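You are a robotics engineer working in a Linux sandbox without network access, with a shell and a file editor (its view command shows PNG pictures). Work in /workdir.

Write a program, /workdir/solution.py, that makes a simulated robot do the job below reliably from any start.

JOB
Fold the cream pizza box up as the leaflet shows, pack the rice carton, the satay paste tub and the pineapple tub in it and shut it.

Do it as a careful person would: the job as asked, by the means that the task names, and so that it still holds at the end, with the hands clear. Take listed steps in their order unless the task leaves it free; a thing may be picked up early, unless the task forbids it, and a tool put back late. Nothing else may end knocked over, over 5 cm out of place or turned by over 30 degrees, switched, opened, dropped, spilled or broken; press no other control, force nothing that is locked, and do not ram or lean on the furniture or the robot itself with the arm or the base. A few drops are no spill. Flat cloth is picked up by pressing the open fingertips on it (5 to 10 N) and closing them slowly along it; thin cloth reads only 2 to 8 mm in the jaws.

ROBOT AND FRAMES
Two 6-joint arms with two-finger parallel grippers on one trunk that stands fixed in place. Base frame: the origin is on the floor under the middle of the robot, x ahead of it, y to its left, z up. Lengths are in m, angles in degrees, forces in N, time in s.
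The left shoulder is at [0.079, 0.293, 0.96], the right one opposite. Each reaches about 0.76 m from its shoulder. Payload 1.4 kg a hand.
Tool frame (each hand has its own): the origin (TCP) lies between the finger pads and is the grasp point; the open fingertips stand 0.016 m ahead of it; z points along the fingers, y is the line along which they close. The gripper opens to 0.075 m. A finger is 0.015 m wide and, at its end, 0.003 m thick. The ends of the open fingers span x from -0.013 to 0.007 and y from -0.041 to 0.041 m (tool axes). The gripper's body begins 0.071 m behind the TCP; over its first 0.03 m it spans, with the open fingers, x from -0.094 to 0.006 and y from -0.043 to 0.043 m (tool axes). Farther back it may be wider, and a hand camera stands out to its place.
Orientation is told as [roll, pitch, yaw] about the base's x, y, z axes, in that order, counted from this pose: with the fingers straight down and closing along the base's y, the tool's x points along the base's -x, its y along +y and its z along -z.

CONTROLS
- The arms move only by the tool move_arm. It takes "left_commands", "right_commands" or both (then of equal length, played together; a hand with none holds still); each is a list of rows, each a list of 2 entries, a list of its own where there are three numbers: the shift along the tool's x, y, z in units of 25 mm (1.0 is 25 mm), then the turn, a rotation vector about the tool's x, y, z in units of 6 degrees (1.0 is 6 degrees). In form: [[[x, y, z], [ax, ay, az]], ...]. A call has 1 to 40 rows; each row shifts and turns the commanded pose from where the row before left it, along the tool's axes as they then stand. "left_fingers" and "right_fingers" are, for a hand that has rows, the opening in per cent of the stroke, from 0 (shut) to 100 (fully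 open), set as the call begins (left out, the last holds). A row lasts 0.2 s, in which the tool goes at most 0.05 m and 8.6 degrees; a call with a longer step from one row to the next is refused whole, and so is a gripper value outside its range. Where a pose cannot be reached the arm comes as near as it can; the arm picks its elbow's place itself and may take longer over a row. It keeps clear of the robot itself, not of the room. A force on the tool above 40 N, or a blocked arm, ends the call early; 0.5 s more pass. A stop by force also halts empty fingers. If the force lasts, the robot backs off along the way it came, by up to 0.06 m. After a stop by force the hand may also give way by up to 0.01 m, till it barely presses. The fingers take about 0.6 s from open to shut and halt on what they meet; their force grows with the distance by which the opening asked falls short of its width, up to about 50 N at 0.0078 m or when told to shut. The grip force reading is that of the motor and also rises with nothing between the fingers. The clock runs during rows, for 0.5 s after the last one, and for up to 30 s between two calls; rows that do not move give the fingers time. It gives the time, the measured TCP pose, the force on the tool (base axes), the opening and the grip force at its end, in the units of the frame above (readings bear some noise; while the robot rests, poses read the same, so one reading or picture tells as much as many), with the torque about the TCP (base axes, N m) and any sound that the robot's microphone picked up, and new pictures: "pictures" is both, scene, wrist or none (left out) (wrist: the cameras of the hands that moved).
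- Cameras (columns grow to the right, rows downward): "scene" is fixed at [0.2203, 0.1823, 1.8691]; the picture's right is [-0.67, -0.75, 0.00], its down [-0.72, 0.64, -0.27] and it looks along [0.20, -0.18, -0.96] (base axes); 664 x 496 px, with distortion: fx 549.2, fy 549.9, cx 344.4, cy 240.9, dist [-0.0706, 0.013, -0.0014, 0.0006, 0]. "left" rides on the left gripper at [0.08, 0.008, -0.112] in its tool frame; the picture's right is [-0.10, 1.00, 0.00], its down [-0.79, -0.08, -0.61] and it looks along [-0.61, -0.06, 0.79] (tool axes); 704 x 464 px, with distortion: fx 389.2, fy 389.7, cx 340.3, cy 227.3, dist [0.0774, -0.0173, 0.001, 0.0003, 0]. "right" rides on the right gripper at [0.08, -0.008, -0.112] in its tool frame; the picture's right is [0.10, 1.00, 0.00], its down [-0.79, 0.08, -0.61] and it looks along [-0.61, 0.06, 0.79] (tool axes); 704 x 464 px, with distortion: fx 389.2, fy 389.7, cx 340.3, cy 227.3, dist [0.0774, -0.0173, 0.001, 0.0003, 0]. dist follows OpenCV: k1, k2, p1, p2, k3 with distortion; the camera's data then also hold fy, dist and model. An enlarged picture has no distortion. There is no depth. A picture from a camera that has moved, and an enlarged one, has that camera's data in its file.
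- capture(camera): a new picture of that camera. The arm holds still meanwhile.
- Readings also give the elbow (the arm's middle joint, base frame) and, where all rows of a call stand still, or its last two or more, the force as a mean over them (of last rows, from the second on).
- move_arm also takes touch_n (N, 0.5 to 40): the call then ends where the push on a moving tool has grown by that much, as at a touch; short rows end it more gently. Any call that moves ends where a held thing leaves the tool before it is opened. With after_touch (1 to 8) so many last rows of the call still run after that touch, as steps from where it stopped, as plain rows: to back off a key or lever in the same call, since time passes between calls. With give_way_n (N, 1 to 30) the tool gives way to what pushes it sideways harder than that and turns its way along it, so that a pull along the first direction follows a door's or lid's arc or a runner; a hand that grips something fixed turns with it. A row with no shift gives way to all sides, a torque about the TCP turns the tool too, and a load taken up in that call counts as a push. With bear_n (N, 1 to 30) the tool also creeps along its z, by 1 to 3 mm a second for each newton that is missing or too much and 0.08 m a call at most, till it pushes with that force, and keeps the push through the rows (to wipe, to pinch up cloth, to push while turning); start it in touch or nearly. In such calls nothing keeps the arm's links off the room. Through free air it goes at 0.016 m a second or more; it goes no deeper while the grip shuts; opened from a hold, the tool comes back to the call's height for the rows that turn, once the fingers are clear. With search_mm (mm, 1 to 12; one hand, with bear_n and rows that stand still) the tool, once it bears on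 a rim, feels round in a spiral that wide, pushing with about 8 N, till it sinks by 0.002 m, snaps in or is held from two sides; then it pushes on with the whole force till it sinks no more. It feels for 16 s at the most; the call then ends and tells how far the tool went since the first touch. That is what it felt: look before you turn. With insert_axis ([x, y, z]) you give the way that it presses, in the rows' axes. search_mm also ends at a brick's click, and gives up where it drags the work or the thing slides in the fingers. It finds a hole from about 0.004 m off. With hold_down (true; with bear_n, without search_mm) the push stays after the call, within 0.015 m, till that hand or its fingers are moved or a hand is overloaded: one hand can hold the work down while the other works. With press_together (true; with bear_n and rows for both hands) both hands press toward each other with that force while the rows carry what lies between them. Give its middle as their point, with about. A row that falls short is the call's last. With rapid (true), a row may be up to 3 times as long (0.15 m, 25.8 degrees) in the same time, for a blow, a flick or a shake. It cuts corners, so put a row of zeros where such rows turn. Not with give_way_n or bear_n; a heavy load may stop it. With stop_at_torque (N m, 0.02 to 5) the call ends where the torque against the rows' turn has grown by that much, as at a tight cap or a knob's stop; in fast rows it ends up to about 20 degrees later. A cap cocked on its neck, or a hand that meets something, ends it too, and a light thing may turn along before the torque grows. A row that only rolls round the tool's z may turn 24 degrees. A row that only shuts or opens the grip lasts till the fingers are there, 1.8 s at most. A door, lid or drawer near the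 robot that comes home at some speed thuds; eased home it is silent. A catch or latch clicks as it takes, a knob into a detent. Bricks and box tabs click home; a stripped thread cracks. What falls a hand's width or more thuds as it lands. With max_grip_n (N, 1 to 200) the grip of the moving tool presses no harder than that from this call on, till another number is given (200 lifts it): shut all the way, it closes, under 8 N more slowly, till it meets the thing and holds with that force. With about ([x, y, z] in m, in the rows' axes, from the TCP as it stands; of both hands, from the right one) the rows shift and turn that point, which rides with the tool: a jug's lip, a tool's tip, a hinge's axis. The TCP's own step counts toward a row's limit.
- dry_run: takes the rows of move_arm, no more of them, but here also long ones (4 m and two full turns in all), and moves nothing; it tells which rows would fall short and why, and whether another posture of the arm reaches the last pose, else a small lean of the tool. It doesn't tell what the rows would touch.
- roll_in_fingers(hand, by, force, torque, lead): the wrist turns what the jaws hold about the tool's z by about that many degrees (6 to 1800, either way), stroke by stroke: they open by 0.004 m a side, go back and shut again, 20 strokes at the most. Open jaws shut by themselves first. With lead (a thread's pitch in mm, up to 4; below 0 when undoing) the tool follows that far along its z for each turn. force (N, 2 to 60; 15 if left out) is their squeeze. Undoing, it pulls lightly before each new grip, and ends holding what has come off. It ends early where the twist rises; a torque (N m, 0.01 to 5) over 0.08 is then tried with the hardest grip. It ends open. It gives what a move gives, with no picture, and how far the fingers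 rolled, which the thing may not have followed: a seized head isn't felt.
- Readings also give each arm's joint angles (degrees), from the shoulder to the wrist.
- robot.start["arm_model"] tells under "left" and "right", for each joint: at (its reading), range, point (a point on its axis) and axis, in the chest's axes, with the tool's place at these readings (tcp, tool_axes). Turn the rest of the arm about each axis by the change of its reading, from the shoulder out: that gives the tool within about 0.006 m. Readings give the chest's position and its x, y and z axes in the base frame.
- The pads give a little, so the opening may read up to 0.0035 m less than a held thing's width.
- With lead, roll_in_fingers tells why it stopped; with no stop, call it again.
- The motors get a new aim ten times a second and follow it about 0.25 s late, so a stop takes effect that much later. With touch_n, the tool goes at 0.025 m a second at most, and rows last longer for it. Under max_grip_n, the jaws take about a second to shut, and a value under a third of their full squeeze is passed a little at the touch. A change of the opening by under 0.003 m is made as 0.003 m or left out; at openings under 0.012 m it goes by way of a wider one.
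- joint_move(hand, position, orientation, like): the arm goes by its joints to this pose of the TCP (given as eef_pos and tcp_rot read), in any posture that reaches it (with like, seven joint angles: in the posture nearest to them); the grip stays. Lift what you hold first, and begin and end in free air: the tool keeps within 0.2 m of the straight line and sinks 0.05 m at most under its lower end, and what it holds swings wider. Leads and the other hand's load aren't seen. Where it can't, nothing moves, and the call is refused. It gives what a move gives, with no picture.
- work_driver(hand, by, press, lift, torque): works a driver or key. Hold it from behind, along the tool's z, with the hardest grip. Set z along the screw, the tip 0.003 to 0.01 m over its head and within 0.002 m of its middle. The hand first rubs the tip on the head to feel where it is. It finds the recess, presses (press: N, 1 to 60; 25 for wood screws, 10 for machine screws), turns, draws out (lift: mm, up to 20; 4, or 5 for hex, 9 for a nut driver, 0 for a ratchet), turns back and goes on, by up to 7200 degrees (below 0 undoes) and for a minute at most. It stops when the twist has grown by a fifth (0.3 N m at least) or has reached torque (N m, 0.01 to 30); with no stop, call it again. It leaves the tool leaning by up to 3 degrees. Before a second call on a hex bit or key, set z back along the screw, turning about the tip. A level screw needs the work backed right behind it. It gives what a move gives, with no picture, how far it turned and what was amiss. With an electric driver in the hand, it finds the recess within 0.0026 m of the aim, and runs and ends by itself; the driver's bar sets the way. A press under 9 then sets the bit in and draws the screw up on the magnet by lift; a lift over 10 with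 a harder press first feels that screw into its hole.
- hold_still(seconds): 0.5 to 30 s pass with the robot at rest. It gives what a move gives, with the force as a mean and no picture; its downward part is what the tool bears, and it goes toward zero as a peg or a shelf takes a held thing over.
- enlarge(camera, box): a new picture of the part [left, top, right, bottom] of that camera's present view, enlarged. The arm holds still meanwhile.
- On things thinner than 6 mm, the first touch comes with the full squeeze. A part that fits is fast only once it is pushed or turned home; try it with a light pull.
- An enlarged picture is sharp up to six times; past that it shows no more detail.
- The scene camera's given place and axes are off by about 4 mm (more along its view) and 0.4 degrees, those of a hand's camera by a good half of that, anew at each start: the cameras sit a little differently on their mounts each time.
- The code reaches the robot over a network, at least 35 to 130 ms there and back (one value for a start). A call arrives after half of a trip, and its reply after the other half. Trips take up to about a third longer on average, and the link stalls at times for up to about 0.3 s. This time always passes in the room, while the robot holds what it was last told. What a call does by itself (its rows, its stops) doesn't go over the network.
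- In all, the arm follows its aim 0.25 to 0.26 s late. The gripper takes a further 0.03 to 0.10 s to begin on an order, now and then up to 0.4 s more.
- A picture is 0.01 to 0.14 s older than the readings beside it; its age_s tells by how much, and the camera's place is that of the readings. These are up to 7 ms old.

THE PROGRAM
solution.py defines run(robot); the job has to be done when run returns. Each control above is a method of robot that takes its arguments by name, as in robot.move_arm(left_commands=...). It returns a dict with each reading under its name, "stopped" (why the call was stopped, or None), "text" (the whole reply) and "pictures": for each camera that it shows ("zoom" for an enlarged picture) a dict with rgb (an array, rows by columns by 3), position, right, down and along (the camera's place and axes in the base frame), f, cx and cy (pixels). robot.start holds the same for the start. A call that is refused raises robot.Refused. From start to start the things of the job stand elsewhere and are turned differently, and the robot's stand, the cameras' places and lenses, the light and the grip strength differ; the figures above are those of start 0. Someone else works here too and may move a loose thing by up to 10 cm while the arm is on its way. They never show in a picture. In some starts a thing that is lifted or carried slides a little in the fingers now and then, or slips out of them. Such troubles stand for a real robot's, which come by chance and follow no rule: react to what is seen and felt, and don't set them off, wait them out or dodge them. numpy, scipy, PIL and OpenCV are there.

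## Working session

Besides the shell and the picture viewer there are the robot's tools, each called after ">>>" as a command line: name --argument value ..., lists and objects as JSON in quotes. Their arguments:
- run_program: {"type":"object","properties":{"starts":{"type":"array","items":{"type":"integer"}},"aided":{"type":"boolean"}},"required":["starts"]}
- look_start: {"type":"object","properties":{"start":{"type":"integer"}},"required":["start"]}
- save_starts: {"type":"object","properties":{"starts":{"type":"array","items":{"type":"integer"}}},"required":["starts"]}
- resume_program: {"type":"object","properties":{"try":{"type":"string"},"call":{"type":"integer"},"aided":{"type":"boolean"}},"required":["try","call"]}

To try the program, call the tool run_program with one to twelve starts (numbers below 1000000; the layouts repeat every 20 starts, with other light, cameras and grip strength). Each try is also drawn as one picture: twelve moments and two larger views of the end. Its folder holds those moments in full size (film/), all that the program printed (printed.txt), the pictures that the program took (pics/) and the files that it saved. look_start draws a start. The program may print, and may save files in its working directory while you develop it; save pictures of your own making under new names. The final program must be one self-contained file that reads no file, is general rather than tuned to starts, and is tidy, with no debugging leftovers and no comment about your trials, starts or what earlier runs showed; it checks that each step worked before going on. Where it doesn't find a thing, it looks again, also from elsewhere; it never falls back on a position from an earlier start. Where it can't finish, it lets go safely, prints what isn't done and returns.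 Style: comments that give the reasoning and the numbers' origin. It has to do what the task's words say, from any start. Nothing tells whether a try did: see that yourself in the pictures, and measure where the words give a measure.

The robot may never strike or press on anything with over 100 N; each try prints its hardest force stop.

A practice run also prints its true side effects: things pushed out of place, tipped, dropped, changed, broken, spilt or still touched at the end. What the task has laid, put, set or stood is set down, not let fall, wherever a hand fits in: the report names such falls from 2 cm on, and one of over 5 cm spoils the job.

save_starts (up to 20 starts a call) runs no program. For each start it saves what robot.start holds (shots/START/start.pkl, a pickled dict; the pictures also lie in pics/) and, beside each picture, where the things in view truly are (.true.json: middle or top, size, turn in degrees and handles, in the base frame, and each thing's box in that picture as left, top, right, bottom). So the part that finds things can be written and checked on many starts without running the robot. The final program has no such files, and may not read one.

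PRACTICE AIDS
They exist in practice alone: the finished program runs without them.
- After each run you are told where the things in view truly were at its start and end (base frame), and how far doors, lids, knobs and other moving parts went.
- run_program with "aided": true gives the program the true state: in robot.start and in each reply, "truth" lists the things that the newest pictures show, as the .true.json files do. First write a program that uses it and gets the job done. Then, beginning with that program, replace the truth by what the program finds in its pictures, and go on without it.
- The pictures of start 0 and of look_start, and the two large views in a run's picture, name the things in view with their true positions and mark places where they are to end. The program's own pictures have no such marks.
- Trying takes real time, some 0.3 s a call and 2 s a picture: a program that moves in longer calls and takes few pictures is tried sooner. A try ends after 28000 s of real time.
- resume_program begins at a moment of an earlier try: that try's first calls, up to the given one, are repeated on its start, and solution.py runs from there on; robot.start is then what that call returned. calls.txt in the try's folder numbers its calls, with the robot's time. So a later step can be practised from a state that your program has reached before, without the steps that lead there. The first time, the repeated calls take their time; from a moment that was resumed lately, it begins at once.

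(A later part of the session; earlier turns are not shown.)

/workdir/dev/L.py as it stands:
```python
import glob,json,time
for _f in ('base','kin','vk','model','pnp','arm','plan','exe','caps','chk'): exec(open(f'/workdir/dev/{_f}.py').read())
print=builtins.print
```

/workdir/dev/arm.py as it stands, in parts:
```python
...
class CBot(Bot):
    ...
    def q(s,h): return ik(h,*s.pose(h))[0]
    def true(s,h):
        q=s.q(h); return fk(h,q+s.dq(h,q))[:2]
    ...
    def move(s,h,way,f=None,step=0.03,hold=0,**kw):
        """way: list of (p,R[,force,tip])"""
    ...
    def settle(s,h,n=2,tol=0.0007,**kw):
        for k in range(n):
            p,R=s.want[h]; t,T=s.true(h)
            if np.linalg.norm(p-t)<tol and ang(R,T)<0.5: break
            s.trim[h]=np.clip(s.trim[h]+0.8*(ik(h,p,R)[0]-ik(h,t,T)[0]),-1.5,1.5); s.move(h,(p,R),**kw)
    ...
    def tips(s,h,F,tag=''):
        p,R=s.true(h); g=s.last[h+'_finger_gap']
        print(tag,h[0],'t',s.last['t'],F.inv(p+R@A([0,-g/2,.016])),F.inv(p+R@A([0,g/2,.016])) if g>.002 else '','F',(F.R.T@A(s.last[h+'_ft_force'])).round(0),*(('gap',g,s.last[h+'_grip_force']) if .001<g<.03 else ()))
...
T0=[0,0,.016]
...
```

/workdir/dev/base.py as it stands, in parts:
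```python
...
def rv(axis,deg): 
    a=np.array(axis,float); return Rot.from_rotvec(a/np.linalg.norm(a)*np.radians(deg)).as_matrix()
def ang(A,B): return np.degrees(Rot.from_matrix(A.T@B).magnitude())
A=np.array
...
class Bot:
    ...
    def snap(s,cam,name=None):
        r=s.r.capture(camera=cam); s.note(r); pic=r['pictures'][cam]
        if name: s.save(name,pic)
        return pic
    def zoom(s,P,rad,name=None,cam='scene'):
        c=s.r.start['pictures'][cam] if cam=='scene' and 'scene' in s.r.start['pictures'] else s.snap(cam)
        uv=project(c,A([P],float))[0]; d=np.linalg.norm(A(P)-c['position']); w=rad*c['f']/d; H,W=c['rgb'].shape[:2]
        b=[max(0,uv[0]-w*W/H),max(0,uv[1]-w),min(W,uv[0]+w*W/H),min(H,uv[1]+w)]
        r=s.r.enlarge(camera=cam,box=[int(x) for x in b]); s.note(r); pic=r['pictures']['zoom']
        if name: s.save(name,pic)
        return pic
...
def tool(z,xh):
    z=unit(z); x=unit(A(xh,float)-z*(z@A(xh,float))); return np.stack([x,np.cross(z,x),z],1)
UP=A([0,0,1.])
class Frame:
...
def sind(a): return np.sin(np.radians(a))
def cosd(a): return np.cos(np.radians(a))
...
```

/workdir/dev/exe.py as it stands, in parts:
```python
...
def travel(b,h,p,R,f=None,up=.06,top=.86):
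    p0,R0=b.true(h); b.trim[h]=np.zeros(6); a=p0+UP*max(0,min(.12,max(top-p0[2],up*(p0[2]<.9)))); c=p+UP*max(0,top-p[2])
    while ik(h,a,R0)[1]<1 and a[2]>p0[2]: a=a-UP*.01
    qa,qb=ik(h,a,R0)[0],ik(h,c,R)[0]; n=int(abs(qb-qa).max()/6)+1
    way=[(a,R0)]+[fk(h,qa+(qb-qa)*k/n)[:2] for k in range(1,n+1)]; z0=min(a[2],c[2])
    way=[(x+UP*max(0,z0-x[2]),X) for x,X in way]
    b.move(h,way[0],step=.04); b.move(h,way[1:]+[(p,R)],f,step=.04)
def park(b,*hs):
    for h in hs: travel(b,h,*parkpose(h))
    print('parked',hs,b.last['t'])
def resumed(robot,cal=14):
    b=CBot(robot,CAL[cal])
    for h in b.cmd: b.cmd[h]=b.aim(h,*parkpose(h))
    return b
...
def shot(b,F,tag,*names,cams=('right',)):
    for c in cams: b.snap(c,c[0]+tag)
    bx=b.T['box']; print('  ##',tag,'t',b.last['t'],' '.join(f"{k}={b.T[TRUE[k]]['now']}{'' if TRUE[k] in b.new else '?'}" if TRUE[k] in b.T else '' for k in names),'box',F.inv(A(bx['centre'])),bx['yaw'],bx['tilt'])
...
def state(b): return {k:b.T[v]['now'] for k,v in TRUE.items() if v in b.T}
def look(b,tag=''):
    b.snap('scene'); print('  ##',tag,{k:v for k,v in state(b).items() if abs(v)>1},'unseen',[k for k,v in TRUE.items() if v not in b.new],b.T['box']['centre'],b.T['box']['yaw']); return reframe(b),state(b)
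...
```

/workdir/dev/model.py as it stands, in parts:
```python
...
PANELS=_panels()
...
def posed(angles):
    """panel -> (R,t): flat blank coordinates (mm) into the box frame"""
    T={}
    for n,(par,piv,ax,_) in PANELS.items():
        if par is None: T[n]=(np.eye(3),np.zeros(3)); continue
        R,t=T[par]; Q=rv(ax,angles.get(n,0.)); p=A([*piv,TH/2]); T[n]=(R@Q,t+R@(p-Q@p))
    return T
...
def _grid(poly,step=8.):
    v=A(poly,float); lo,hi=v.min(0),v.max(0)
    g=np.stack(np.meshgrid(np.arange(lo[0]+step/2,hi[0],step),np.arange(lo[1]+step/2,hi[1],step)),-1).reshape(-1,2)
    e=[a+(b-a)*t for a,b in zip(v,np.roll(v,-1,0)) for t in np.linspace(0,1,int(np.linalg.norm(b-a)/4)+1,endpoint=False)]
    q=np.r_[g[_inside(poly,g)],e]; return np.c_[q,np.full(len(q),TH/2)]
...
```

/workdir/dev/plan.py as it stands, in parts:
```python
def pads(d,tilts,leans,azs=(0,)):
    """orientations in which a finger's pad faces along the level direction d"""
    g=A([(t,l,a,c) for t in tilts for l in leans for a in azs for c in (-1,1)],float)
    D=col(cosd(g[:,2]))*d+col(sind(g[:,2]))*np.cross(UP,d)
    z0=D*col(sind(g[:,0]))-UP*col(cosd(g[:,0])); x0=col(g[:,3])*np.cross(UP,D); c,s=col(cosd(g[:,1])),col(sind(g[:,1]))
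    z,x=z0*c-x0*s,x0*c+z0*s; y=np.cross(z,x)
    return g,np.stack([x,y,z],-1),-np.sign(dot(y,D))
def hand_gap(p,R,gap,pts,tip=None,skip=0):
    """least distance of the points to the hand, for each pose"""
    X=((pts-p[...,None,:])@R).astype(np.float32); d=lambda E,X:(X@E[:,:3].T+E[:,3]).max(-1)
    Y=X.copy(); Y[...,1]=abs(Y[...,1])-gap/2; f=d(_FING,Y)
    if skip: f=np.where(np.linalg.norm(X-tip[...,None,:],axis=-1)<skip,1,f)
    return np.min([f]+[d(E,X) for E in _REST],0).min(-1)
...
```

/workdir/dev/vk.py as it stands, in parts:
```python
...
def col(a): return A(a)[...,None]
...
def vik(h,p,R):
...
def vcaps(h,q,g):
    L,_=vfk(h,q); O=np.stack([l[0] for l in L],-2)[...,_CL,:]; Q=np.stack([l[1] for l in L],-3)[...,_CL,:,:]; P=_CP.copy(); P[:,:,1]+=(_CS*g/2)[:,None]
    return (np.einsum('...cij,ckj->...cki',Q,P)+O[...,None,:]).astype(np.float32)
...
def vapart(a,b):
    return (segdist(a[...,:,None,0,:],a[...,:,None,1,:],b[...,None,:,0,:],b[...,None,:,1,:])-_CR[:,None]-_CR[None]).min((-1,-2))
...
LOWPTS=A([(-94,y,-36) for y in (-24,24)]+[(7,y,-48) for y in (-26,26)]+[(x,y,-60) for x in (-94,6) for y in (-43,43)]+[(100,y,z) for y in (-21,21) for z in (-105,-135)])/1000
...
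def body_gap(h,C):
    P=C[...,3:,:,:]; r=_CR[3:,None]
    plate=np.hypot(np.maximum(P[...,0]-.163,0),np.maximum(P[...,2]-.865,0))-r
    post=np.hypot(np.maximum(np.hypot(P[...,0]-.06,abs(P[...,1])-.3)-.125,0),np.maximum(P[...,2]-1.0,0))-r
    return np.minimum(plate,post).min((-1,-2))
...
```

```bash
cd /workdir; cat > dev/lidp.py <<'E'
def lid_axes(F,st,s):
    """origin on wing s's crease at the lid's hinge; u toward the lid's middle, v inner normal, k along the crease"""
    Q,t=posed(st)['lid']; R=F.R@Q; return F.P(*(Q@[s*77,131.5,1.5]+t)),-s*R[:,0],R[:,2],R[:,1]
def wing_pose(F,st,s,phi,lean,c,d=26,k0=134):
    """fingers' tip on the wing at phi; c=+1: camera toward the crease"""
    o,u,v,k=lid_axes(F,st,s); w=-u*cosd(phi)+v*sind(phi); z=-(k*cosd(lean)+w*sind(lean)); R=tool(z,c*(-w*cosd(lean)+k*sind(lean)))
    return o+(w*d+k*k0)/1000-R@A(T0),R
E
python3 - <<'E'
exec(open('/workdir/dev/L.py').read()); exec(open('/workdir/dev/lidp.py').read())
base={'side-':90,'side+':90,'fear-':90,'fear+':90,'bear-':90,'bear+':90,'front':90,'top':90,'inner':90}
ph=np.arange(-40,161,5)
for c0,yaw in (((.385,.034),-3),((.35,.14),0),((.35,.1),20),((.42,.12),0)):
  F=Frame(c0,yaw); print(c0,yaw)
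  for bk,ld in ((30,0),(45,0),(45,22),(45,45)):
    st={**base,'back':bk,'lid':ld}
    for s in (-1,1):
      out=[]
      for c,leans in ((1,(0,20,40)),(-1,(30,45))):
        for lean in leans:
          P=[wing_pose(F,st,s,a,lean,c) for a in ph]; p=A([x[0] for x in P]); R=A([x[1] for x in P]); q,m=vik('left',p,R)
          ok=(m>4)&(body_gap('left',vcaps('left',q,.01))>0)&((p[:,2,None]+R[:,2]@LOWPTS.T).min(1)>.755)
          runs=[];i=0
          while i<len(ph):
            if ok[i]:
              j=i
              while j+1<len(ph) and ok[j+1] and abs(q[j+1]-q[j]).max()<40: j+=1
              runs.append(f'{ph[i]}..{ph[j]}'); i=j
            i+=1
          out.append(f"{'in' if c>0 else 'out'}{lean}:"+','.join(runs))
      print('  ',bk,ld,'near' if s<0 else 'far ',' | '.join(out))
E
```

```text
(0.385, 0.034) -3
   30 0 near in0:-40..-10,110..160 | in20:-30..-30,85..145 | in40:60..130 | out30:-35..-35,50..145 | out45:50..135
   30 0 far  in0:85..85 | in20:75..105 | in40:75..125 | out30:70..160 | out45:75..160
   45 0 near in0:-40..-30,85..160 | in20:-40..-40,60..160 | in40:45..130 | out30:-40..-35,40..135 | out45:35..125
   45 0 far  in0:-40..-25,15..100 | in20:70..120 | in40:80..135 | out30:70..160 | out45:80..160
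   45 22 near in0:55..160 | in20:35..160 | in40:30..110 | out30:20..95 | out45:20..80
   45 22 far  in0:-40..120 | in20:80..130 | in40:95..140 | out30:80..160 | out45:95..160
   45 45 near in0:30..160 | in20:20..110 | in40:10..75 | out30:-5..65 | out45:0..55
   45 45 far  in0:80..135 | in20:105..145 | in40:115..145 | out30:110..160 | out45:115..160
(0.35, 0.14) 0
   30 0 near in0: | in20:110..130 | in40:95..130 | out30:60..135 | out45:70..135
   30 0 far  in0: | in20:80..80 | in40:75..100 | out30:75..160 | out45:70..160
   45 0 near in0:-40..-10,110..160 | in20:90..150 | in40:75..135 | out30:-15..-15,60..140 | out45:65..130
   45 0 far  in0:65..85 | in20:70..100 | in40:75..115 | out30:70..160 | out45:70..160
   45 22 near in0:75..160 | in20:65..160 | in40:65..130 | out30:-40..-35,55..120 | out45:60..105
   45 22 far  in0:-40..110 | in20:65..120 | in40:80..130 | out30:70..160 | out45:80..160
   45 45 near in0:40..160 | in20:45..160 | in40:45..100 | out30:30..80 | out45:40..60
   45 45 far  in0:-40..130 | in20:80..135 | in40:95..140 | out30:90..160 | out45:100..160
(0.35, 0.1) 20
   30 0 near in0: | in20:135..160 | in40:120..160 | out30: | out45:155..160
   30 0 far  in0:-40..85 | in20:30..110 | in40:50..130 | out30:30..145 | out45:45..145
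   45 0 near in0: | in20: | in40:105..160 | out30: | out45:
   45 0 far  in0:-40..110 | in20:-40..-40,10..130 | in40:55..140 | out30:60..155 | out45:70..160
   45 22 near in0: | in20:65..160 | in40:50..160 | out30: | out45:
   45 22 far  in0:-40..135 | in20:-40..150 | in40:80..160 | out30:90..160 | out45:105..160
   45 45 near in0:0..160 | in20:5..160 | in40:5..60 | out30:-10..35 | out45:0..20
   45 45 far  in0:-40..155 | in20:-40..-30,90..160 | in40:115..160 | out30:115..160 | out45:125..160
(0.42, 0.12) 0
   30 0 near in0:-40..-5 | in20:-30..-5,100..120 | in40:80..120 | out30:-30..-25,5..125 | out45:40..125
   30 0 far  in0: | in20:90..90 | in40:85..110 | out30:85..160 | out45:85..160
   45 0 near in0:-40..-20,95..160 | in20:-40..-20,80..135 | in40:-40..-20,60..120 | out30:-40..-5,40..130 | out45:-40..-30,40..120
   45 0 far  in0: | in20:85..105 | in40:85..120 | out30:80..160 | out45:85..160
   45 22 near in0:-40..-40,70..160 | in20:-40..-35,55..145 | in40:-40..-35,40..115 | out30:-40..-25,30..115 | out45:-40..-30,30..100
   45 22 far  in0:60..110 | in20:85..120 | in40:90..130 | out30:85..160 | out45:90..160
   45 45 near in0:45..160 | in20:35..125 | in40:25..90 | out30:-40..-35,10..80 | out45:-40..-40,15..70
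   45 45 far  in0:80..130 | in20:100..135 | in40:105..135 | out30:100..160 | out45:105..160
```

```bash
cd /workdir; cat dev/top.py; python3 -c "
import cv2; print(cv2.imread('v/top.png').shape)"; python3 - <<'E'
import json,glob
for s in range(20):
    t=json.load(open(f'/workdir/shots/{s}/pics/000_scene.true.json')); t=t['things'] if isinstance(t,dict) else t
    T={x['name']:x for x in t}
    for c in ('left','right'):
        u=json.load(open(f'/workdir/shots/{s}/pics/000_{c}.true.json')); u=u['things'] if isinstance(u,dict) else u
        for x in u: T.setdefault(x['name'],x)
    print(s,' | '.join(f"{k[:9]} {v['centre'][:2]} {v.get('yaw')}" for k,v in T.items() if 'pizza' not in k))
E
```

```text
import sys; sys.path.insert(0,'/workdir/dev')
from base import *
ims=[]
for i in range(20):
    p=pickle.load(open(f'/workdir/shots/{i}/start.pkl','rb'))['pictures']['scene']
    Y,X=np.meshgrid(np.arange(0.7,-0.55,-1/320),np.arange(0.95,0.0,-1/320))
    uv=project(p,np.stack([X,Y,X*0+0.74],-1)).astype(np.float32)
    im=cv2.remap(p['rgb'][...,::-1].copy(),uv[...,0],uv[...,1],cv2.INTER_LINEAR)
    for x in (0.2,0.4,0.6): cv2.line(im,(0,int((0.95-x)*320)),(400,int((0.95-x)*320)),(255,255,0))
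    for y in (-0.3,0,0.3): cv2.line(im,(int((0.7-y)*320),0),(int((0.7-y)*320),400),(255,255,0))
    cv2.putText(im,str(i),(5,25),0,0.8,(0,0,255),2); ims.append(im)
cv2.imwrite('/workdir/v/top.png',np.vstack([np.hstack(ims[k:k+5]) for k in range(0,20,5)]))
(1216, 2000, 3)
0 rice cart [0.539, -0.101] -34.0 | satay pas [0.441, -0.244] -34.0 | pineapple [0.489, -0.174] -34.0
1 rice cart [0.445, -0.191] -127.0 | satay pas [0.308, -0.086] -127.0 | pineapple [0.375, -0.138] -127.0 | rice kit  [0.375, -0.138] -127.0
2 rice cart [0.276, -0.221] 89.0 | satay pas [0.449, -0.224] 89.0 | pineapple [0.364, -0.222] 89.0 | rice kit  [0.364, -0.222] 89.0
3 rice cart [0.367, -0.111] 86.0 | satay pas [0.54, -0.123] 86.0 | pineapple [0.455, -0.117] 86.0 | rice kit  [0.455, -0.117] 86.0
4 rice cart [0.408, -0.165] -75.0 | satay pas [0.241, -0.21] -75.0 | pineapple [0.323, -0.188] -75.0 | rice kit  [0.323, -0.188] -75.0
5 rice cart [0.569, -0.232] -66.0 | satay pas [0.411, -0.302] -66.0 | pineapple [0.488, -0.268] -66.0 | rice kit  [0.488, -0.268] -66.0
6 rice cart [0.287, -0.173] 139.0 | satay pas [0.399, -0.042] 139.0 | pineapple [0.344, -0.106] 139.0
7 rice cart [0.487, -0.199] -138.0 | satay pas [0.371, -0.071] -138.0 | pineapple [0.428, -0.134] -138.0 | rice kit  [0.428, -0.134] -138.0
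8 rice cart [0.385, -0.222] 156.0 | satay pas [0.456, -0.064] 156.0 | pineapple [0.421, -0.142] 156.0
9 rice cart [0.231, -0.244] 132.0 | satay pas [0.359, -0.127] 132.0 | pineapple [0.296, -0.184] 132.0 | rice kit  [0.296, -0.184] 132.0
10 rice cart [0.454, -0.315] -145.0 | satay pas [0.355, -0.173] -145.0 | pineapple [0.404, -0.243] -145.0 | rice kit  [0.404, -0.243] -145.0
11 rice cart [0.291, -0.282] 95.0 | satay pas [0.464, -0.268] 95.0 | pineapple [0.379, -0.275] 95.0 | rice kit  [0.379, -0.275] 95.0
12 rice cart [0.486, -0.267] 157.0 | satay pas [0.552, -0.108] 157.0 | pineapple [0.52, -0.186] 157.0 | rice kit  [0.52, -0.186] 157.0
13 rice cart [0.518, -0.31] -151.0 | satay pas [0.435, -0.159] -151.0 | pineapple [0.476, -0.233] -151.0 | rice kit  [0.476, -0.233] -151.0
14 rice cart [0.541, -0.269] -99.0 | satay pas [0.37, -0.243] -99.0 | pineapple [0.454, -0.256] -99.0 | rice kit  [0.454, -0.256] -99.0
15 rice cart [0.565, -0.296] -117.0 | satay pas [0.411, -0.217] -117.0 | pineapple [0.487, -0.256] -117.0
16 rice cart [0.275, -0.032] 20.0 | satay pas [0.334, -0.195] 20.0 | pineapple [0.305, -0.115] 20.0 | rice kit  [0.305, -0.115] 20.0
17 rice cart [0.546, -0.292] -133.0 | satay pas [0.419, -0.174] -133.0 | pineapple [0.482, -0.232] -133.0
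18 rice cart [0.597, 0.013] -14.0 | satay pas [0.556, -0.155] -14.0 | pineapple [0.576, -0.072] -14.0
19 rice cart [0.206, -0.149] 79.0 | satay pas [0.376, -0.18] 79.0 | pineapple [0.293, -0.165] 79.0 | rice kit  [0.293, -0.165] 79.0
```

View /workdir/v/top.png

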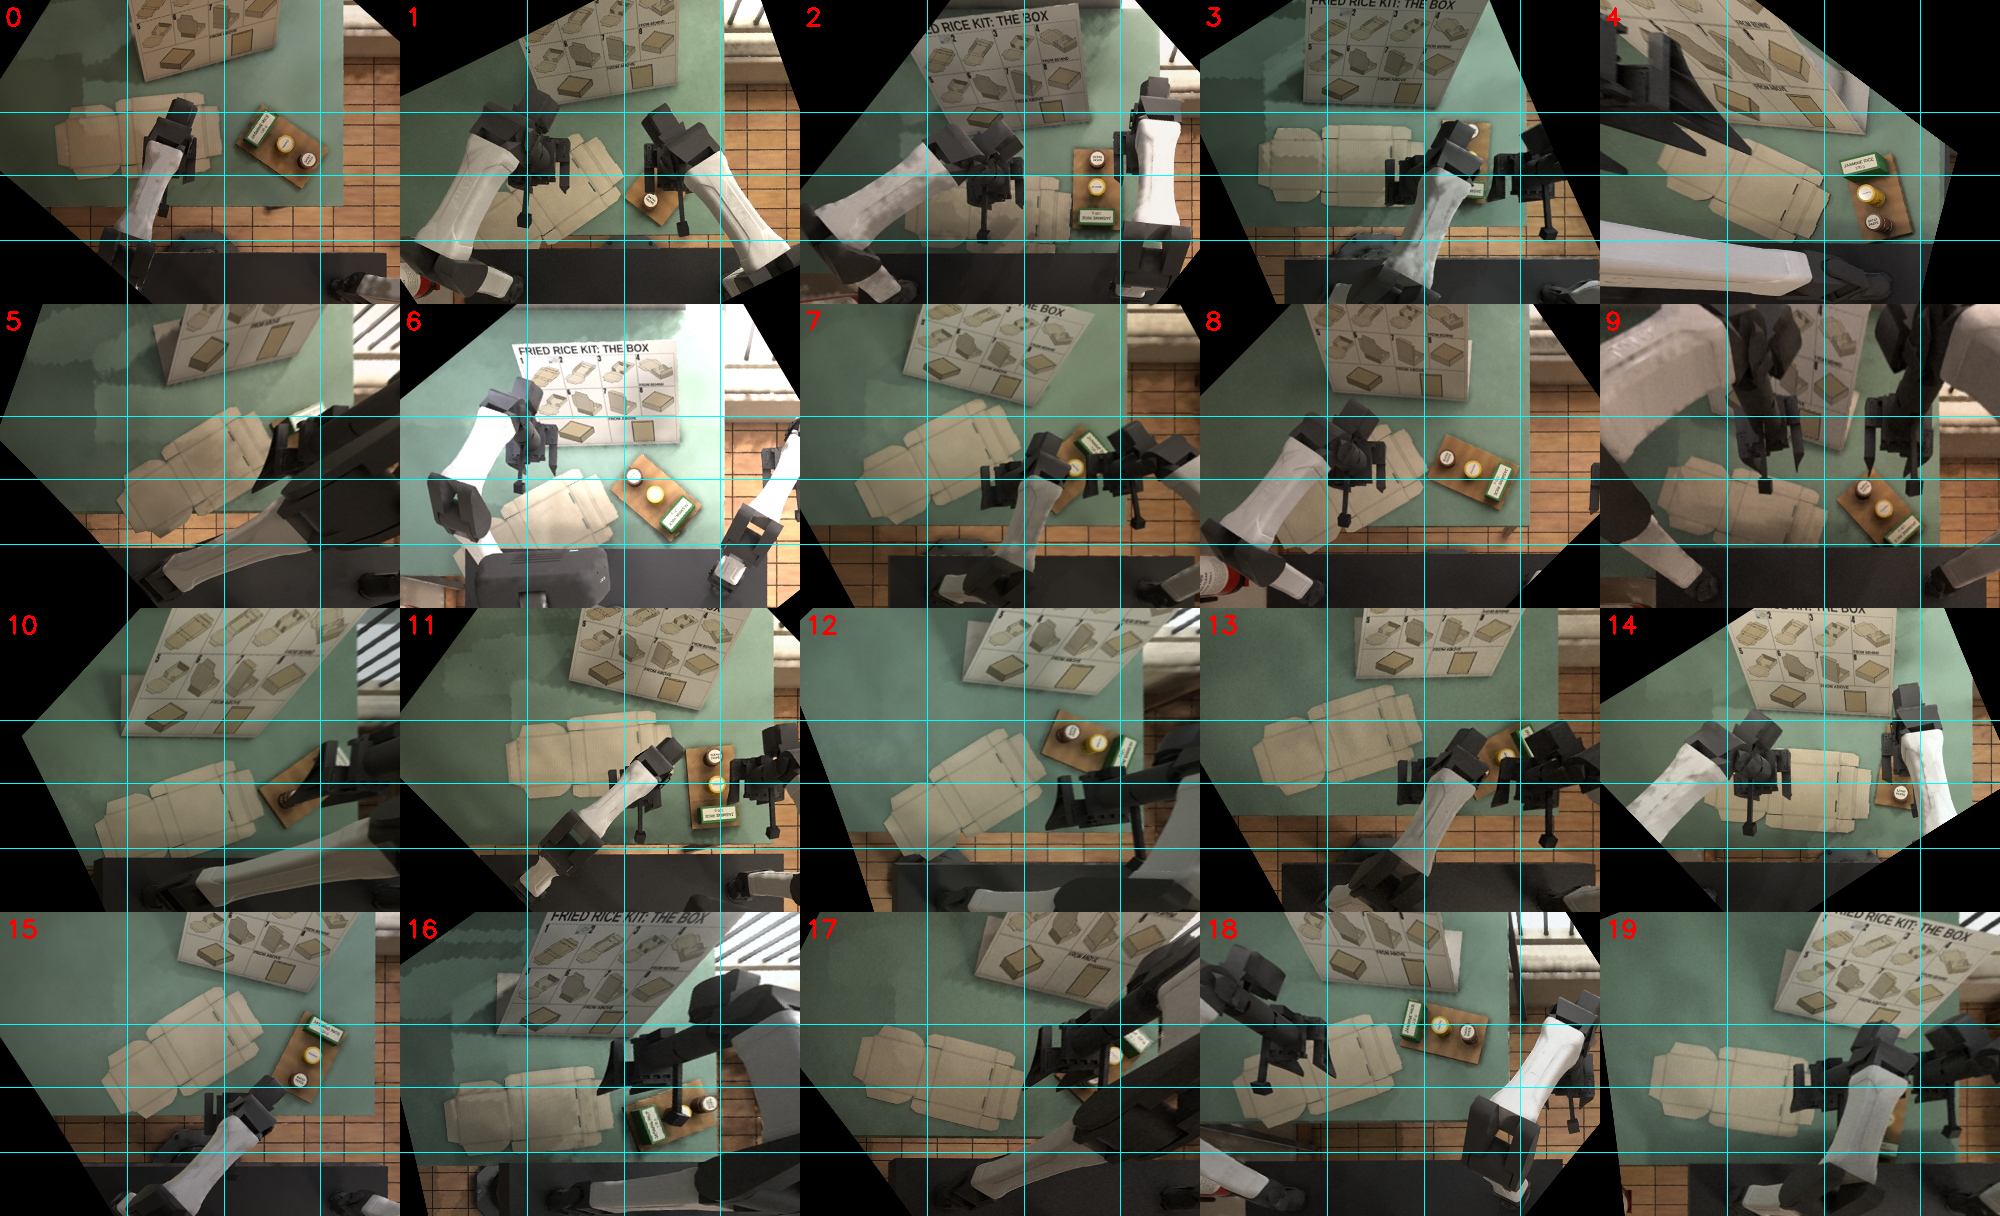

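```bash
cd /workdir; python3 - <<'E'
exec(open('/workdir/dev/L.py').read()); exec(open('/workdir/dev/lidp.py').read())
F=Frame((.385,.1),25); st={'back':45,'lid':45}
import itertools
G={n:_grid(PANELS[n][3],2.) for n in ('lid','flap')}
def cl(st,names): return F.c+np.vstack([(G[n]+[0,0,1.5])@Q.T+t for n,(Q,t) in posed(st).items() if n in names])@F.R.T/1000
for c,leans in ((1,(0,10,20,30,45,60)),):
 for d,k0 in ((22,130),(26,130),(30,130),(26,120),(30,136)):
  out=[]
  for lean in leans:
    r=[]
    for pts in (cl(st,['lid']),cl(st,['lid','flap']),cl({**st,'flap':-14},['lid','flap'])):
      ph=np.arange(100,175,1); P=[wing_pose(F,st,1,a,lean,c,d,k0) for a in ph]; g=hand_gap(A([x[0] for x in P]),A([x[1] for x in P]),.002,pts)
      r.append(ph[np.argmax(g<0)])
    out.append(f'{lean}:{r[0]}/{r[1]}/{r[2]}')
  print(c,d,k0,' '.join(out))
E
```

```text
1 22 130 0:134/120/133 10:143/130/142 20:150/133/142 30:154/140/147 45:154/148/151 60:153/152/153
1 26 130 0:142/125/140 10:148/133/145 20:153/136/145 30:157/143/149 45:155/149/153 60:154/153/154
1 30 130 0:146/131/144 10:152/136/147 20:156/139/147 30:159/145/151 45:156/150/154 60:155/154/155
1 26 120 0:136/114/123 10:145/126/134 20:151/136/141 30:155/143/147 45:153/149/151 60:153/153/153
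1 30 136 0:150/133/147 10:154/144/154 20:157/146/153 30:160/145/153 45:157/150/155 60:156/154/156
```

```bash
cd /workdir; cat >> dev/lidp.py <<'E'
def twist_grid(F,st,s,lean,ph,io,d=26,k0=130):
    p=np.zeros((len(ph),len(io),3)); R=np.zeros((len(ph),len(io),3,3))
    for j,i in enumerate(io):
        o,u,v,k=lid_axes(F,{'back':st['back']+.55*i,'lid':st['lid']+.45*i},s); w=-u*col(cosd(ph))+v*col(sind(ph))
        z=-(k*cosd(lean)+w*sind(lean)); x=-w*cosd(lean)+k*sind(lean); R[:,j]=np.stack([x,np.cross(z,x),z],-1); p[:,j]=o+(w*d+k*k0)/1000-z*.016
    return p,R
def best_path(score,j0):
    """widest path through the grid, one row a step"""
    V=np.full(score.shape[1],-99.); V[j0]=score[0,j0]
    for r in score[1:]:
        V=np.minimum(r,np.max([V,np.r_[V[1:],-99],np.r_[-99,V[:-1]]],0))
    return V.max()
E
python3 - <<'E'
exec(open('/workdir/dev/L.py').read()); exec(open('/workdir/dev/lidp.py').read())
io=np.arange(-36,25,6)
for lid in (13,37):
 for lean,ph in ((25,np.arange(0,160,8)),(25,np.arange(30,160,8))):
  print('lid',lid,'lean',lean,'from',ph[0])
  for x in (.33,.37,.42):
   for y in (.04,.12,.2):
    out=[]
    for yaw in (-10,0,10,20,30,40,50,60):
      F=Frame((x,y),yaw); r=[]
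      for s in (-1,1):
        p,R=twist_grid(F,{'back':46,'lid':lid},s,lean,ph,io); q,m=vik('left',p,R); m=np.minimum(m,body_gap('left',vcaps('left',q,.01))*1000+5)
        r.append(best_path(m,6))
      out.append(f'{r[0]:4.0f}/{r[1]:<4.0f}')
    print(x,y,' '.join(out))
E
```

```text
lid 13 lean 25 from 0
0.33 0.04  -47/-31   -48/-30   -25/-3    -25/9      -4/20      7/26     19/7      19/2   
0.33 0.12  -47/-34   -44/-33   -28/-13   -28/-0    -25/9     -20/17      2/8       7/3   
0.33 0.2  -50/-39   -47/-35   -37/-33   -25/-12   -28/-2    -25/6     -25/13      2/8   
0.37 0.04  -50/-34   -48/-29   -25/-17   -25/3     -12/16     11/28     19/30     19/11  
0.37 0.12  -52/-35   -47/-32   -44/-31   -25/-7    -25/5     -23/16      2/23      7/7   
0.37 0.2  -50/-40   -50/-34   -47/-33   -34/-26   -28/-7    -28/4     -25/13      2/20  
0.42 0.04  -54/-54   -48/-36   -20/-26   -20/-10    -9/10     27/24     27/35     27/32  
0.42 0.12  -53/-55   -52/-40   -60/-29   -25/-28   -25/-2    -17/12      8/24     22/28  
0.42 0.2  -53/-60   -52/-47   -50/-32   -46/-31   -40/-21   -25/-1    -25/11      2/21  
lid 13 lean 25 from 30
0.33 0.04  -18/-27   -25/-15   -22/0       2/10      8/19      8/26     24/8      21/8   
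0.33 0.12  -60/-30   -38/-18   -25/-4    -25/5     -25/12      2/18      8/8       8/8   
0.33 0.2  -50/-48   -50/-37   -50/-24   -58/-11   -25/4     -25/11    -25/16      2/8   
0.37 0.04  -22/-26     2/-25     2/-11     4/4      10/15     12/24     27/30     24/12  
0.37 0.12  -53/-33   -33/-28   -25/-17   -25/-2    -21/8       2/16      8/23      8/8   
0.37 0.2  -53/-48   -57/-37   -52/-29   -25/-12   -25/-0    -25/8     -18/15      3/21  
0.42 0.04  -24/-45    -3/-30    13/-23    27/-10    28/7      32/19     32/29     28/32  
0.42 0.12  -48/-43   -29/-30    -6/-26    -2/-21     2/0      11/12      9/21     22/28  
0.42 0.2  -55/-48   -56/-37   -38/-28   -20/-27   -25/-11   -20/2       2/12      8/20  
lid 37 lean 25 from 0
0.33 0.04  -30/-29   -12/-29     2/-13    20/-1     22/8      21/15     17/22     10/22  
0.33 0.12  -51/-30   -32/-30   -25/-14   -25/-4      2/4      12/10     21/16     17/20  
0.33 0.2  -47/-30   -43/-31   -54/-19   -25/-9    -25/-2    -25/4       2/9       7/14  
0.37 0.04  -40/-35   -13/-28     6/-27    22/-12    26/2      27/11     20/19     11/27  
0.37 0.12  -52/-29   -43/-29   -25/-29   -15/-15     2/-3     22/6      22/13     19/20  
0.37 0.2  -50/-29   -48/-30   -58/-30   -25/-25   -25/-10   -17/-1      2/6      21/13  
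0.42 0.04  -47/-54   -25/-41    -2/-27    20/-26    30/-12    28/4      22/15     13/24  
0.42 0.12  -53/-49   -49/-38   -22/-28     2/-28    23/-18    25/-2     28/8      22/17  
0.42 0.2  -54/-47   -52/-39   -55/-29   -25/-29   -11/-29     2/-11    20/1      22/9   
lid 37 lean 25 from 30
0.33 0.04    6/-28    14/-28    19/-21    20/-8     19/-0     14/7       8/13      1/18  
0.33 0.12  -23/-28   -19/-29    -1/-13     2/-6     19/-0     19/5      15/10     11/14  
0.33 0.2  -50/-30   -23/-18   -23/-12   -23/-6    -15/-2      2/2       3/6      16/10  
0.37 0.04    1/-32    10/-27    19/-28    22/-28    21/-9     15/1       8/8       1/15  
0.37 0.12  -15/-27     2/-28     8/-29    19/-19    19/-8     21/-1     16/6      11/11  
0.37 0.2  -47/-35   -22/-28   -22/-29   -12/-20     2/-10     5/-4     19/2      17/7   
0.42 0.04  -10/-50     2/-41    14/-31    26/-27    23/-27    16/-12     8/0      -1/9   
0.42 0.12  -22/-41    -2/-34     6/-27    16/-28    23/-28    23/-12    17/-2     11/6   
0.42 0.2  -45/-38   -25/-30    -2/-27     8/-28    15/-28    20/-17    20/-6     18/1   
```

```bash
cd /workdir; cat > dev/lidp.py <<'E'
TRAY={'side-':90,'side+':90,'fear-':90,'fear+':90,'bear-':91,'bear+':91,'front':90,'top':90,'inner':90}
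def lid_axes(F,st,s):
    """origin on wing s's crease at the lid's hinge; u toward the lid's middle, v inner normal, k along the crease"""
    Q,t=posed(st)['lid']; R=F.R@Q; return F.P(*(Q@[s*77,131.5,1.5]+t)),-s*R[:,0],R[:,2],R[:,1]
def swung(st,i): return {**st,'back':st['back']+.55*i,'lid':st['lid']+.45*i}
def twist_grid(F,st,s,lean,ph,io,d=26,k0=130):
    p=np.zeros((len(ph),len(io),3)); R=np.zeros((len(ph),len(io),3,3))
    for j,i in enumerate(io):
        o,u,v,k=lid_axes(F,swung(st,i),s); w=-u*col(cosd(ph))+v*col(sind(ph))
        z=-(k*cosd(lean)+w*sind(lean)); x=-w*cosd(lean)+k*sind(lean); R[:,j]=np.stack([x,np.cross(z,x),z],-1); p[:,j]=o+(w*d+k*k0)/1000-z*.016
    return p,R
def flap_grid(F,st,c,lean,ph,io,d=16):
    p=np.zeros((len(ph),len(io),3)); R=np.zeros((len(ph),len(io),3,3))
    for j,i in enumerate(io):
        Q,t=posed(swung(st,i))['lid']; X=F.R@Q; w=X[:,1]*col(cosd(ph))+X[:,2]*col(sind(ph)); e=c*X[:,0]
        z=-w*cosd(lean)-e*sind(lean); x=e*cosd(lean)-w*sind(lean); R[:,j]=np.stack([x,np.cross(z,x),z],-1); p[:,j]=F.P(*(Q@[c*10,294.6,1.5]+t))+w*d/1000-z*.016
    return p,R
def best_path(m,io):
    """cheapest path through the grid, one row a step"""
    cost=np.clip(20-m,0,None)**2+(m<3)*1e4+abs(io)*.5; V=cost[0]+(io!=0)*1e6; back=[]
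    for r in cost[1:]:
        T=A([V,np.r_[V[1:],1e9]+3,np.r_[1e9,V[:-1]]+3]); back.append(np.arange(len(io))+A([0,1,-1])[T.argmin(0)]); V=r+T.min(0)
    j=[V.argmin()]
    for b in back[::-1]: j.append(b[j[-1]])
    j=A(j[::-1]); return j,m[np.arange(len(j)),j].min()
def margin(h,p,R,gap=.01):
    q,m=vik(h,p,R); return np.minimum(m,body_gap(h,vcaps(h,q,gap))*1000+5)
def front_grip(F,lean=25,c=-1,x=0,z=20):
    e=c*F.ex; R=tool(-UP*cosd(lean)-e*sind(lean),e); return F.P(x,-83,z)-R@A(T0),R
def lift_way(F,st,angs,deep,follow,tilt,gap=.06,lean=0,H=3.5):
    g,R,sg=pads(-F.ey,(tilt,),(lean,)); i=int(np.argmin(R[:,:,0]@F.ex)); R=R[i]; tip=A([0,sg[i]*gap/2,.015]); way=[]; a0=angs[0]
    for a in angs:
        Q,t=posed({'back':min(a,90),'lid':max(a-90,0)})['flap']; Rr=rv(F.ex,follow*(a-a0))@R; n=F.R@Q[:,2]; k=F.R@Q[:,1]; w=np.clip((a-70)/20,0,1)
        P=F.P(*(Q@[0,331,1]+t))+(Rr[:,2]*(1-w)-k*w)*deep/1000
        way.append((P-Rr@tip,Rr,-k*H*np.interp(a,[30,75],[1,0])+n*min(1.4,(a-a0)*.12),tip))
    return way
LID=('back','lid','flap','wing-','wing+')
def hold_front(b,F,N=8):
    p,R=front_grip(F); travel(b,'right',p+UP*.05,R,50); b.move('right',(p+UP*.03,R)); b.settle('right'); b.move('right',(p,R),step=.01); b.move('right',(p,R),0,hold=3,max_grip_n=30)
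    b.move('right',(p,R,-UP*N,T0),step=.01); b.tips('right',F)
def raise_lid(b,F,a0,top,cams=('left',)):
    h='left'; flat=a0<3
    way=lift_way(F,{},[0,1.5,3,5,8,12,17,23,30,top],0,.55,4) if flat else lift_way(F,{},[a0,a0+2,a0+5]+list(np.arange(a0+10,top,7.))+[top],14,0,12)
    p,R,f,tip=way[0]; out=F.ey
    travel(b,h,p+out*.007+UP*.03,R,80); b.move(h,(p+out*.007+UP*.008,R)); b.settle(h)
    b.move(h,[(p+out*.007,R),(p+out*.007,R,-UP*2*flat,tip)],step=.003); b.move(h,(p,R,f-UP*2*flat,tip),step=.004); b.tips(h,F)
    for i in range(1,len(way),3):
        b.move(h,way[i:i+3],step=.012); b.tips(h,F); shot(b,F,f'lid{top}_{i}',*LID,cams=cams)
    back=way[:len(way)//3:-1]; p,R=back[-1][:2]
    b.move(h,[x[:2] for x in back]+[(p+out*.03,R),(p+out*.03+UP*.04,R)],step=.03)
def carry(b,F,G,N=0):
    n=int(max(abs(G.yaw-F.yaw)/6,np.linalg.norm(G.c-F.c)/.015))+1
    b.move('right',[front_grip(Frame(F.c+(G.c-F.c)*k/n,F.yaw+(G.yaw-F.yaw)*k/n),z=22) for k in range(n+1)]); b.settle('right'); b.move('right',(*front_grip(G),-UP*N,T0))
def twist(b,F,st,n,top,lean,cams=('left',),**kw):
    h='left'; a0=st.get(n,0); ph=np.linspace(a0,top,int((top-a0)/8)+2); io=np.arange(-36,25,6)
    p,R=flap_grid(F,st,-1,lean,ph,io,**kw) if n=='flap' else twist_grid(F,st,1 if n[-1]=='+' else -1,lean,ph,io,**kw)
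    j,m=best_path(margin(h,p,R),io); way=[(p[i,k],R[i,k]) for i,k in enumerate(j)]; print('twist',n,'margin',round(m),io[j]); p,R=way[0]; z=R[:,2]
    travel(b,h,p-z*.05,R,45,top=p[2]+.05); b.move(h,(p-z*.03,R)); b.settle(h); b.move(h,(p,R),step=.01); b.settle(h,1); shot(b,F,f'{n}0',*LID,cams=cams); b.move(h,(p,R),0,hold=4,max_grip_n=200); b.tips(h,F)
    for i in range(1,len(way),3):
        b.move(h,way[i:i+3],step=.012); b.tips(h,F,f'{ph[min(i+2,len(ph)-1)]:.0f}'); print('      M',A(b.last[h+'_moment']),'rot err',round(ang(b.true(h)[1],b.want[h][1]),1)); shot(b,F,f'{n}{i}',*LID,cams=cams)
    back=[w for w,a in zip(way,ph) if a>.6*(top-20)][::-1]; p,R=back[-1]
    b.move(h,back); b.move(h,(p,R),35,hold=2); b.move(h,(p-R[:,2]*.06,R),step=.015); shot(b,F,f'{n}rel',*LID,cams=cams)
E
sed -i 's#dev/exe.py dev/\$1#dev/exe.py dev/lidp.py dev/$1#' dev/mk; sed -i "s/'exe','caps'/'exe','lidp','caps'/" dev/L.py
cat > dev/e26.py <<'E'
def run(robot):
    b=resumed(robot); F,st=look(b); hold_front(b,F); F,st=look(b)
    raise_lid(b,F,0,38,cams=('scene',)); F,st=look(b)
    raise_lid(b,F,st['back']+st['lid']*.8,120,cams=('scene',)); park(b,'left'); F,st=look(b); b.zoom(F.P(0,60,0),.25,'zend')
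E
python3 - <<'E'
exec(open('/workdir/dev/L.py').read())
F=Frame((.385,.034),-3)
for G in (F,Frame((.42,.06),50)): print(margin('right',*front_grip(G)))
for way in (lift_way(F,{},[0,1.5,3,5,8,12,17,23,30,38],0,.55,4),lift_way(F,{},list(np.arange(12,121,9.)),14,0,12)):
    print([int(margin('left',w[0],w[1],.06)) for w in way], [int(vapart(vcaps('left',vik('left',w[0],w[1])[0],.06),vcaps('right',vik('right',*front_grip(F))[0],.01))*1000) for w in way])
E
```

```text
63.779263973236084
30.774080491862186
[50, 49, 48, 47, 46, 43, 40, 36, 30, 23] [272, 270, 268, 265, 260, 253, 242, 225, 203, 178]
[41, 35, 29, 23, 18, 14, 11, 8, 6, 5, 5, 5, 6] [270, 248, 225, 200, 174, 148, 120, 85, 50, 18, -8, -25, -25]
```

```bash
cd /workdir; python3 - <<'E'
s=open('dev/lidp.py').read()
s=s.replace("+[top],14,0,12)","+[top],12,-.28,16,.035)").replace("travel(b,h,p+out*.007+UP*.03,R,80)","travel(b,h,p+out*.007+UP*.03,R,80 if flat else 47)")
open('dev/lidp.py','w').write(s)
exec(open('/workdir/dev/L.py').read())
F=Frame((.385,.034),-3)
for way in (lift_way(F,{},list(np.arange(12,121,9.)),12,-.28,16,.035),):
    print([int(margin('left',w[0],w[1],.035)) for w in way], [int(vapart(vcaps('left',vik('left',w[0],w[1])[0],.035),vcaps('right',vik('right',*front_grip(F))[0],.01))*1000) for w in way])
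E
dev/mk e26
```

```text
[38, 31, 25, 19, 15, 13, 12, 13, 16, 20, 26, 32, 40] [296, 278, 258, 237, 213, 181, 147, 114, 82, 52, 26, 0, -21]
```

>>> resume_program --try "049_start14" --call 472 --aided true

```text
start 14: the program crashed; ended at 672 s after 42 calls; force stops 0; side effects: kit box front is still touched; kit box inner is still touched; kit box flap is still touched; picture: runs/051_start14/film.png
truly, at the start (base frame, m): cream pizza box middle [0.385, 0.036, 0.742], turned -4.0 degrees; rice carton middle [0.541, -0.269, 0.764], turned -99.0 degrees; cream pizza box inside top [0.385, 0.038, 0.743], turned -4.0 degrees; satay paste tub middle [0.37, -0.243, 0.765], turned -99.0 degrees; pineapple tub middle [0.454, -0.256, 0.765], turned -99.0 degrees; cream pizza box left side middle [0.281, 0.043, 0.742], turned to -0.0 degrees (shut 90.0, open 0.0); cream pizza box left back ear middle [0.288, 0.151, 0.742], turned to -0.0 degrees (shut 90.0, open 0.0); rice kit board middle [0.454, -0.256, 0.744], turned -99.0 degrees; cream pizza box back wall middle [0.392, 0.145, 0.742], turned to -0.0 degrees (shut 90.0, open 0.0); cream pizza box inner wall middle [0.374, -0.124, 0.742], turned to 0.0 degrees (shut 90.0, open 0.0); cream pizza box wall top middle [0.376, -0.099, 0.742], turned to 0.0 degrees (shut 90.0, open 0.0); cream pizza box left front ear middle [0.274, -0.069, 0.742], turned to -0.0 degrees (shut 90.0, open 0.0); cream pizza box front wall middle [0.377, -0.073, 0.742], turned to -0.0 degrees (shut 90.0, open 0.0); cream pizza box right side middle [0.489, 0.029, 0.742], turned to -0.0 degrees (shut 90.0, open 0.0); cream pizza box left lid wing middle [0.305, 0.258, 0.741], turned to 0.0 degrees (shut 90.0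, open 0.0); cream pizza box right back ear middle [0.496, 0.137, 0.742], turned to -0.0 degrees (shut 90.0, open 0.0)
truly, at the end (base frame, m): cream pizza box middle [0.385, 0.033, 0.742], turned -3.0 degrees; rice carton middle [0.541, -0.269, 0.764], turned -99.0 degrees; cream pizza box inside top [0.385, 0.035, 0.744], turned -3.0 degrees; satay paste tub middle [0.37, -0.243, 0.765], turned -99.0 degrees; pineapple tub middle [0.454, -0.256, 0.765], turned -99.0 degrees; cream pizza box inner wall middle [0.381, -0.047, 0.764], turned to 91.2 degrees (shut 90.0, open 0.0); cream pizza box front wall middle [0.381, -0.054, 0.764], turned to 90.0 degrees (shut 90.0, open 0.0); cream pizza box wall top middle [0.381, -0.051, 0.787], turned to 89.4 degrees (shut 90.0, open 0.0); cream pizza box lid flap middle [0.386, 0.053, 0.952], turned to 1.9 degrees (shut 90.0, open 0.0); cream pizza box left front ear middle [0.328, -0.048, 0.764], turned to 89.6 degrees (shut 90.0, open 0.0); cream pizza box right front ear middle [0.434, -0.053, 0.764], turned to 89.6 degrees (shut 90.0, open 0.0); cream pizza box left side middle [0.304, 0.037, 0.765], turned to 90.0 degrees (shut 90.0, open 0.0); cream pizza box right side middle [0.467, 0.029, 0.765], turned to 89.2 degrees (shut 90.0, open 0.0); cream pizza box lid middle [0.388, 0.094, 0.862], turned to 35.6 degrees (shut 90.0, open 0.0); cream pizza box right lid wing middle [0.482, 0.088, 0.864], turned to 0.9 degrees (shut 90.0, open 0.0); cream pizza box left lid wing middle [0.294, 0.097, 0.864], turned to 0.9 degrees (shut 90.0, open 0.0)
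truly, parts that move: cream pizza box left side turns from 90 (shut) to 0 (open) degrees: -0 at the start, -0 to 91.8 on the way, 90 at the end; cream pizza box left back ear turns from 90 (shut) to 0 (open) degrees: -0 at the start, -0 to 91.9 on the way, 91.7 at the end; cream pizza box back wall turns from 90 (shut) to 0 (open) degrees: -0 at the start, -0 to 0.5 on the way, 0.4 at the end; cream pizza box inner wall turns from 90 (shut) to 0 (open) degrees: 0 at the start, 0 to 108 on the way, 91.2 at the end; cream pizza box wall top turns from 90 (shut) to 0 (open) degrees: 0 at the start, -0.1 to 98.3 on the way, 89.4 at the end; cream pizza box left front ear turns from 90 (shut) to 0 (open) degrees: -0 at the start, -0 to 120 on the way, 89.6 at the end; cream pizza box front wall turns from 90 (shut) to 0 (open) degrees: -0 at the start, -0 to 93.2 on the way, 90 at the end; cream pizza box right side turns from 90 (shut) to 0 (open) degrees: -0 at the start, -0 to 91.6 on the way, 89.2 at the end
Traceback (most recent call last):
  File "solution.py", line 708, in run
    raise_lid(b,F,st['back']+st['lid']*.8,120,cams=('scene',)); park(b,'left'); F,st=look(b); b.zoom(F.P(0,60,0),.25,'zend')
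    ~~~~~~~~~^^^^^^^^^^^^^^^^^^^^^^^^^^^^^^^^^^^^^^^^^^^^^^^^^
  File "solution.py", line 690, in raise_lid
    b.move(h,way[i:i+3],step=.012); b.tips(h,F); shot(b,F,f'lid{top}_{i}',*LID,cams=cams)
    ~~~~~~^^^^^^^^^^^^^^^^^^^^^^^^
  File "solution.py", line 360, in move
    if 'other arm' in r['text'] or r['stopped'] and 'touch_n' not in kw: raise SystemError('short')
                                                                         ^^^^^^^^^^^^^^^^^^^^^^^^^^
SystemError: short
```

```bash
cd /workdir; dev/lg
```

```text
  ##  {'front': 89.3, 'top': 89.2, 'side-': 90.0, 'fear-': 89.6, 'bear-': 91.8, 'bear+': 92.9} unseen ['inner', 'side-', 'side+', 'fear+'] [0.385, 0.034, 0.741] -3.0
 r t 630.6 [ -1.7 -88.1  18.6] [ -1.7 -79.3  18.6] F [-2. -1.  8.] gap 0.0088 35.5
  ##  {'front': 89.6, 'top': 89.3, 'inner': 91.4, 'side-': 90.0, 'side+': 89.2, 'fear-': 89.6, 'fear+': 89.6, 'bear-': 91.8, 'bear+': 92.8} unseen ['lid', 'flap', 'wing-', 'wing+'] [0.385, 0.033, 0.74
 l t 640.7 [  1.7 271.5   4.8] [  2.1 332.    0.5] F [0. 5. 6.]
 l t 641.9 [  0.5 270.2  18.9] [  1.  330.9  17.6] F [ 2.  3. -2.]
  ## lid38_1 t 641.9 back=0.4? lid=1.5 flap=0.1 wing-=1.0 wing+=0.9 box [0. 0. 1.] -3.0 0
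 l t 643.9 [  0.5 261.4  62.7] [  1.2 321.9  68.1] F [-1.  3.  0.]
  ## lid38_4 t 643.9 back=0.4? lid=8.7 flap=0.5 wing-=1.0 wing+=0.9 box [0. 0. 1.] -3.0 0
 l t 646.3 [  2.  219.6 130.2] [  2.4 277.7 147.3] F [-1.  3.  1.]
  ## lid38_7 t 646.3 back=0.4? lid=28.5 flap=2.2 wing-=1.0 wing+=0.9 box [0. 0. 1.] -3.0 0
  ##  {'front': 89.8, 'top': 89.3, 'inner': 91.3, 'lid': 5.8, 'side-': 90.0, 'side+': 89.2, 'fear-': 89.6, 'fear+': 89.6, 'bear-': 91.8, 'bear+': 92.8} unseen ['back', 'bear-', 'bear+'] [0.385, 0.033,
 l t 658.0 [ -0.2 293.8  18.4] [ -0.4 328.    8.4] F [1. 5. 0.]
 l t 659.7 [  0.1 283.9  62. ] [  0.1 317.6  50.3] F [-1.  2. -0.]
  ## lid120_1 t 659.7 back=0.4? lid=14.9 flap=0.4 wing-=0.9 wing+=0.9 box [0. 0. 1.] -3.0 0
 l t 662.3 [ -0.4 240.5 144.6] [ -0.5 272.4 129. ] F [ 2.  2. -0.]
  ## lid120_4 t 662.3 back=0.4? lid=27.9 flap=1.6 wing-=0.9 wing+=0.9 box [0. 0. 2.] -3.0 0
 l t 664.9 [  0.7 177.7 208.2] [  0.6 207.9 189.8] F [ 1.  2. -1.]
  ## lid120_7 t 664.9 back=0.4? lid=34.6 flap=1.9 wing-=0.9 wing+=0.9 box [0. 0. 3.] -3.0 1
 l t 667.4 [  0.6 100.2 249. ] [  0.7 128.5 227.7] F [ 2.  1. -0.]
  ## lid120_10 t 667.4 back=0.4? lid=35.6 flap=1.9 wing-=0.9 wing+=0.9 box [0. 0. 3.] -3.0 1
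 l t 669.8 [  0.5  28.3 255.6] [  0.8  54.4 231.6] F [-3.  1. -1.]
  ## lid120_13 t 669.8 back=0.4? lid=35.7 flap=1.9 wing-=0.9 wing+=0.9 box [0. 0. 2.] -3.0 1
   >> left hand out of reach, approached as far as the arm can: row 5 (row 5: the arm would meet the other arm; short by 0.01 m and 1.0 degrees)
   >> the right forearm leant on something, up to 8 N
    ~~~~~~^^^^^^^^^^^^^^^^^^^^^^^^
  File "solution.py", line 360, in move
    if 'other arm' in r['text'] or r['stopped'] and 'touch_n' not in kw: raise SystemError('short')
                                                                         ^^^^^^^^^^^^^^^^^^^^^^^^^^
SystemError: short
```

```bash
cd /workdir; cat > dev/e26.py <<'E'
def run(robot):
    b=resumed(robot); F,st=look(b); hold_front(b,F); F,st=look(b)
    raise_lid(b,F,0,38,cams=('scene',)); F,st=look(b)
    raise_lid(b,F,7,106,cams=()); park(b,'left'); F,st=look(b); b.zoom(F.P(0,60,0),.25,'zup')
    G=Frame((.42,.06),50); carry(b,F,G); F,st=look(b); b.snap('right'); st=state(b); print(st); b.zoom(F.P(0,60,0),.25,'zturn')
    twist(b,F,st,'wing+',156,25); park(b,'left'); F,st=look(b); b.snap('right'); st=state(b)
    twist(b,F,st,'wing-',156,25); park(b,'left'); F,st=look(b); b.zoom(F.P(0,60,0),.25,'zend')
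E
dev/mk e26
```

```text
(no output)
```

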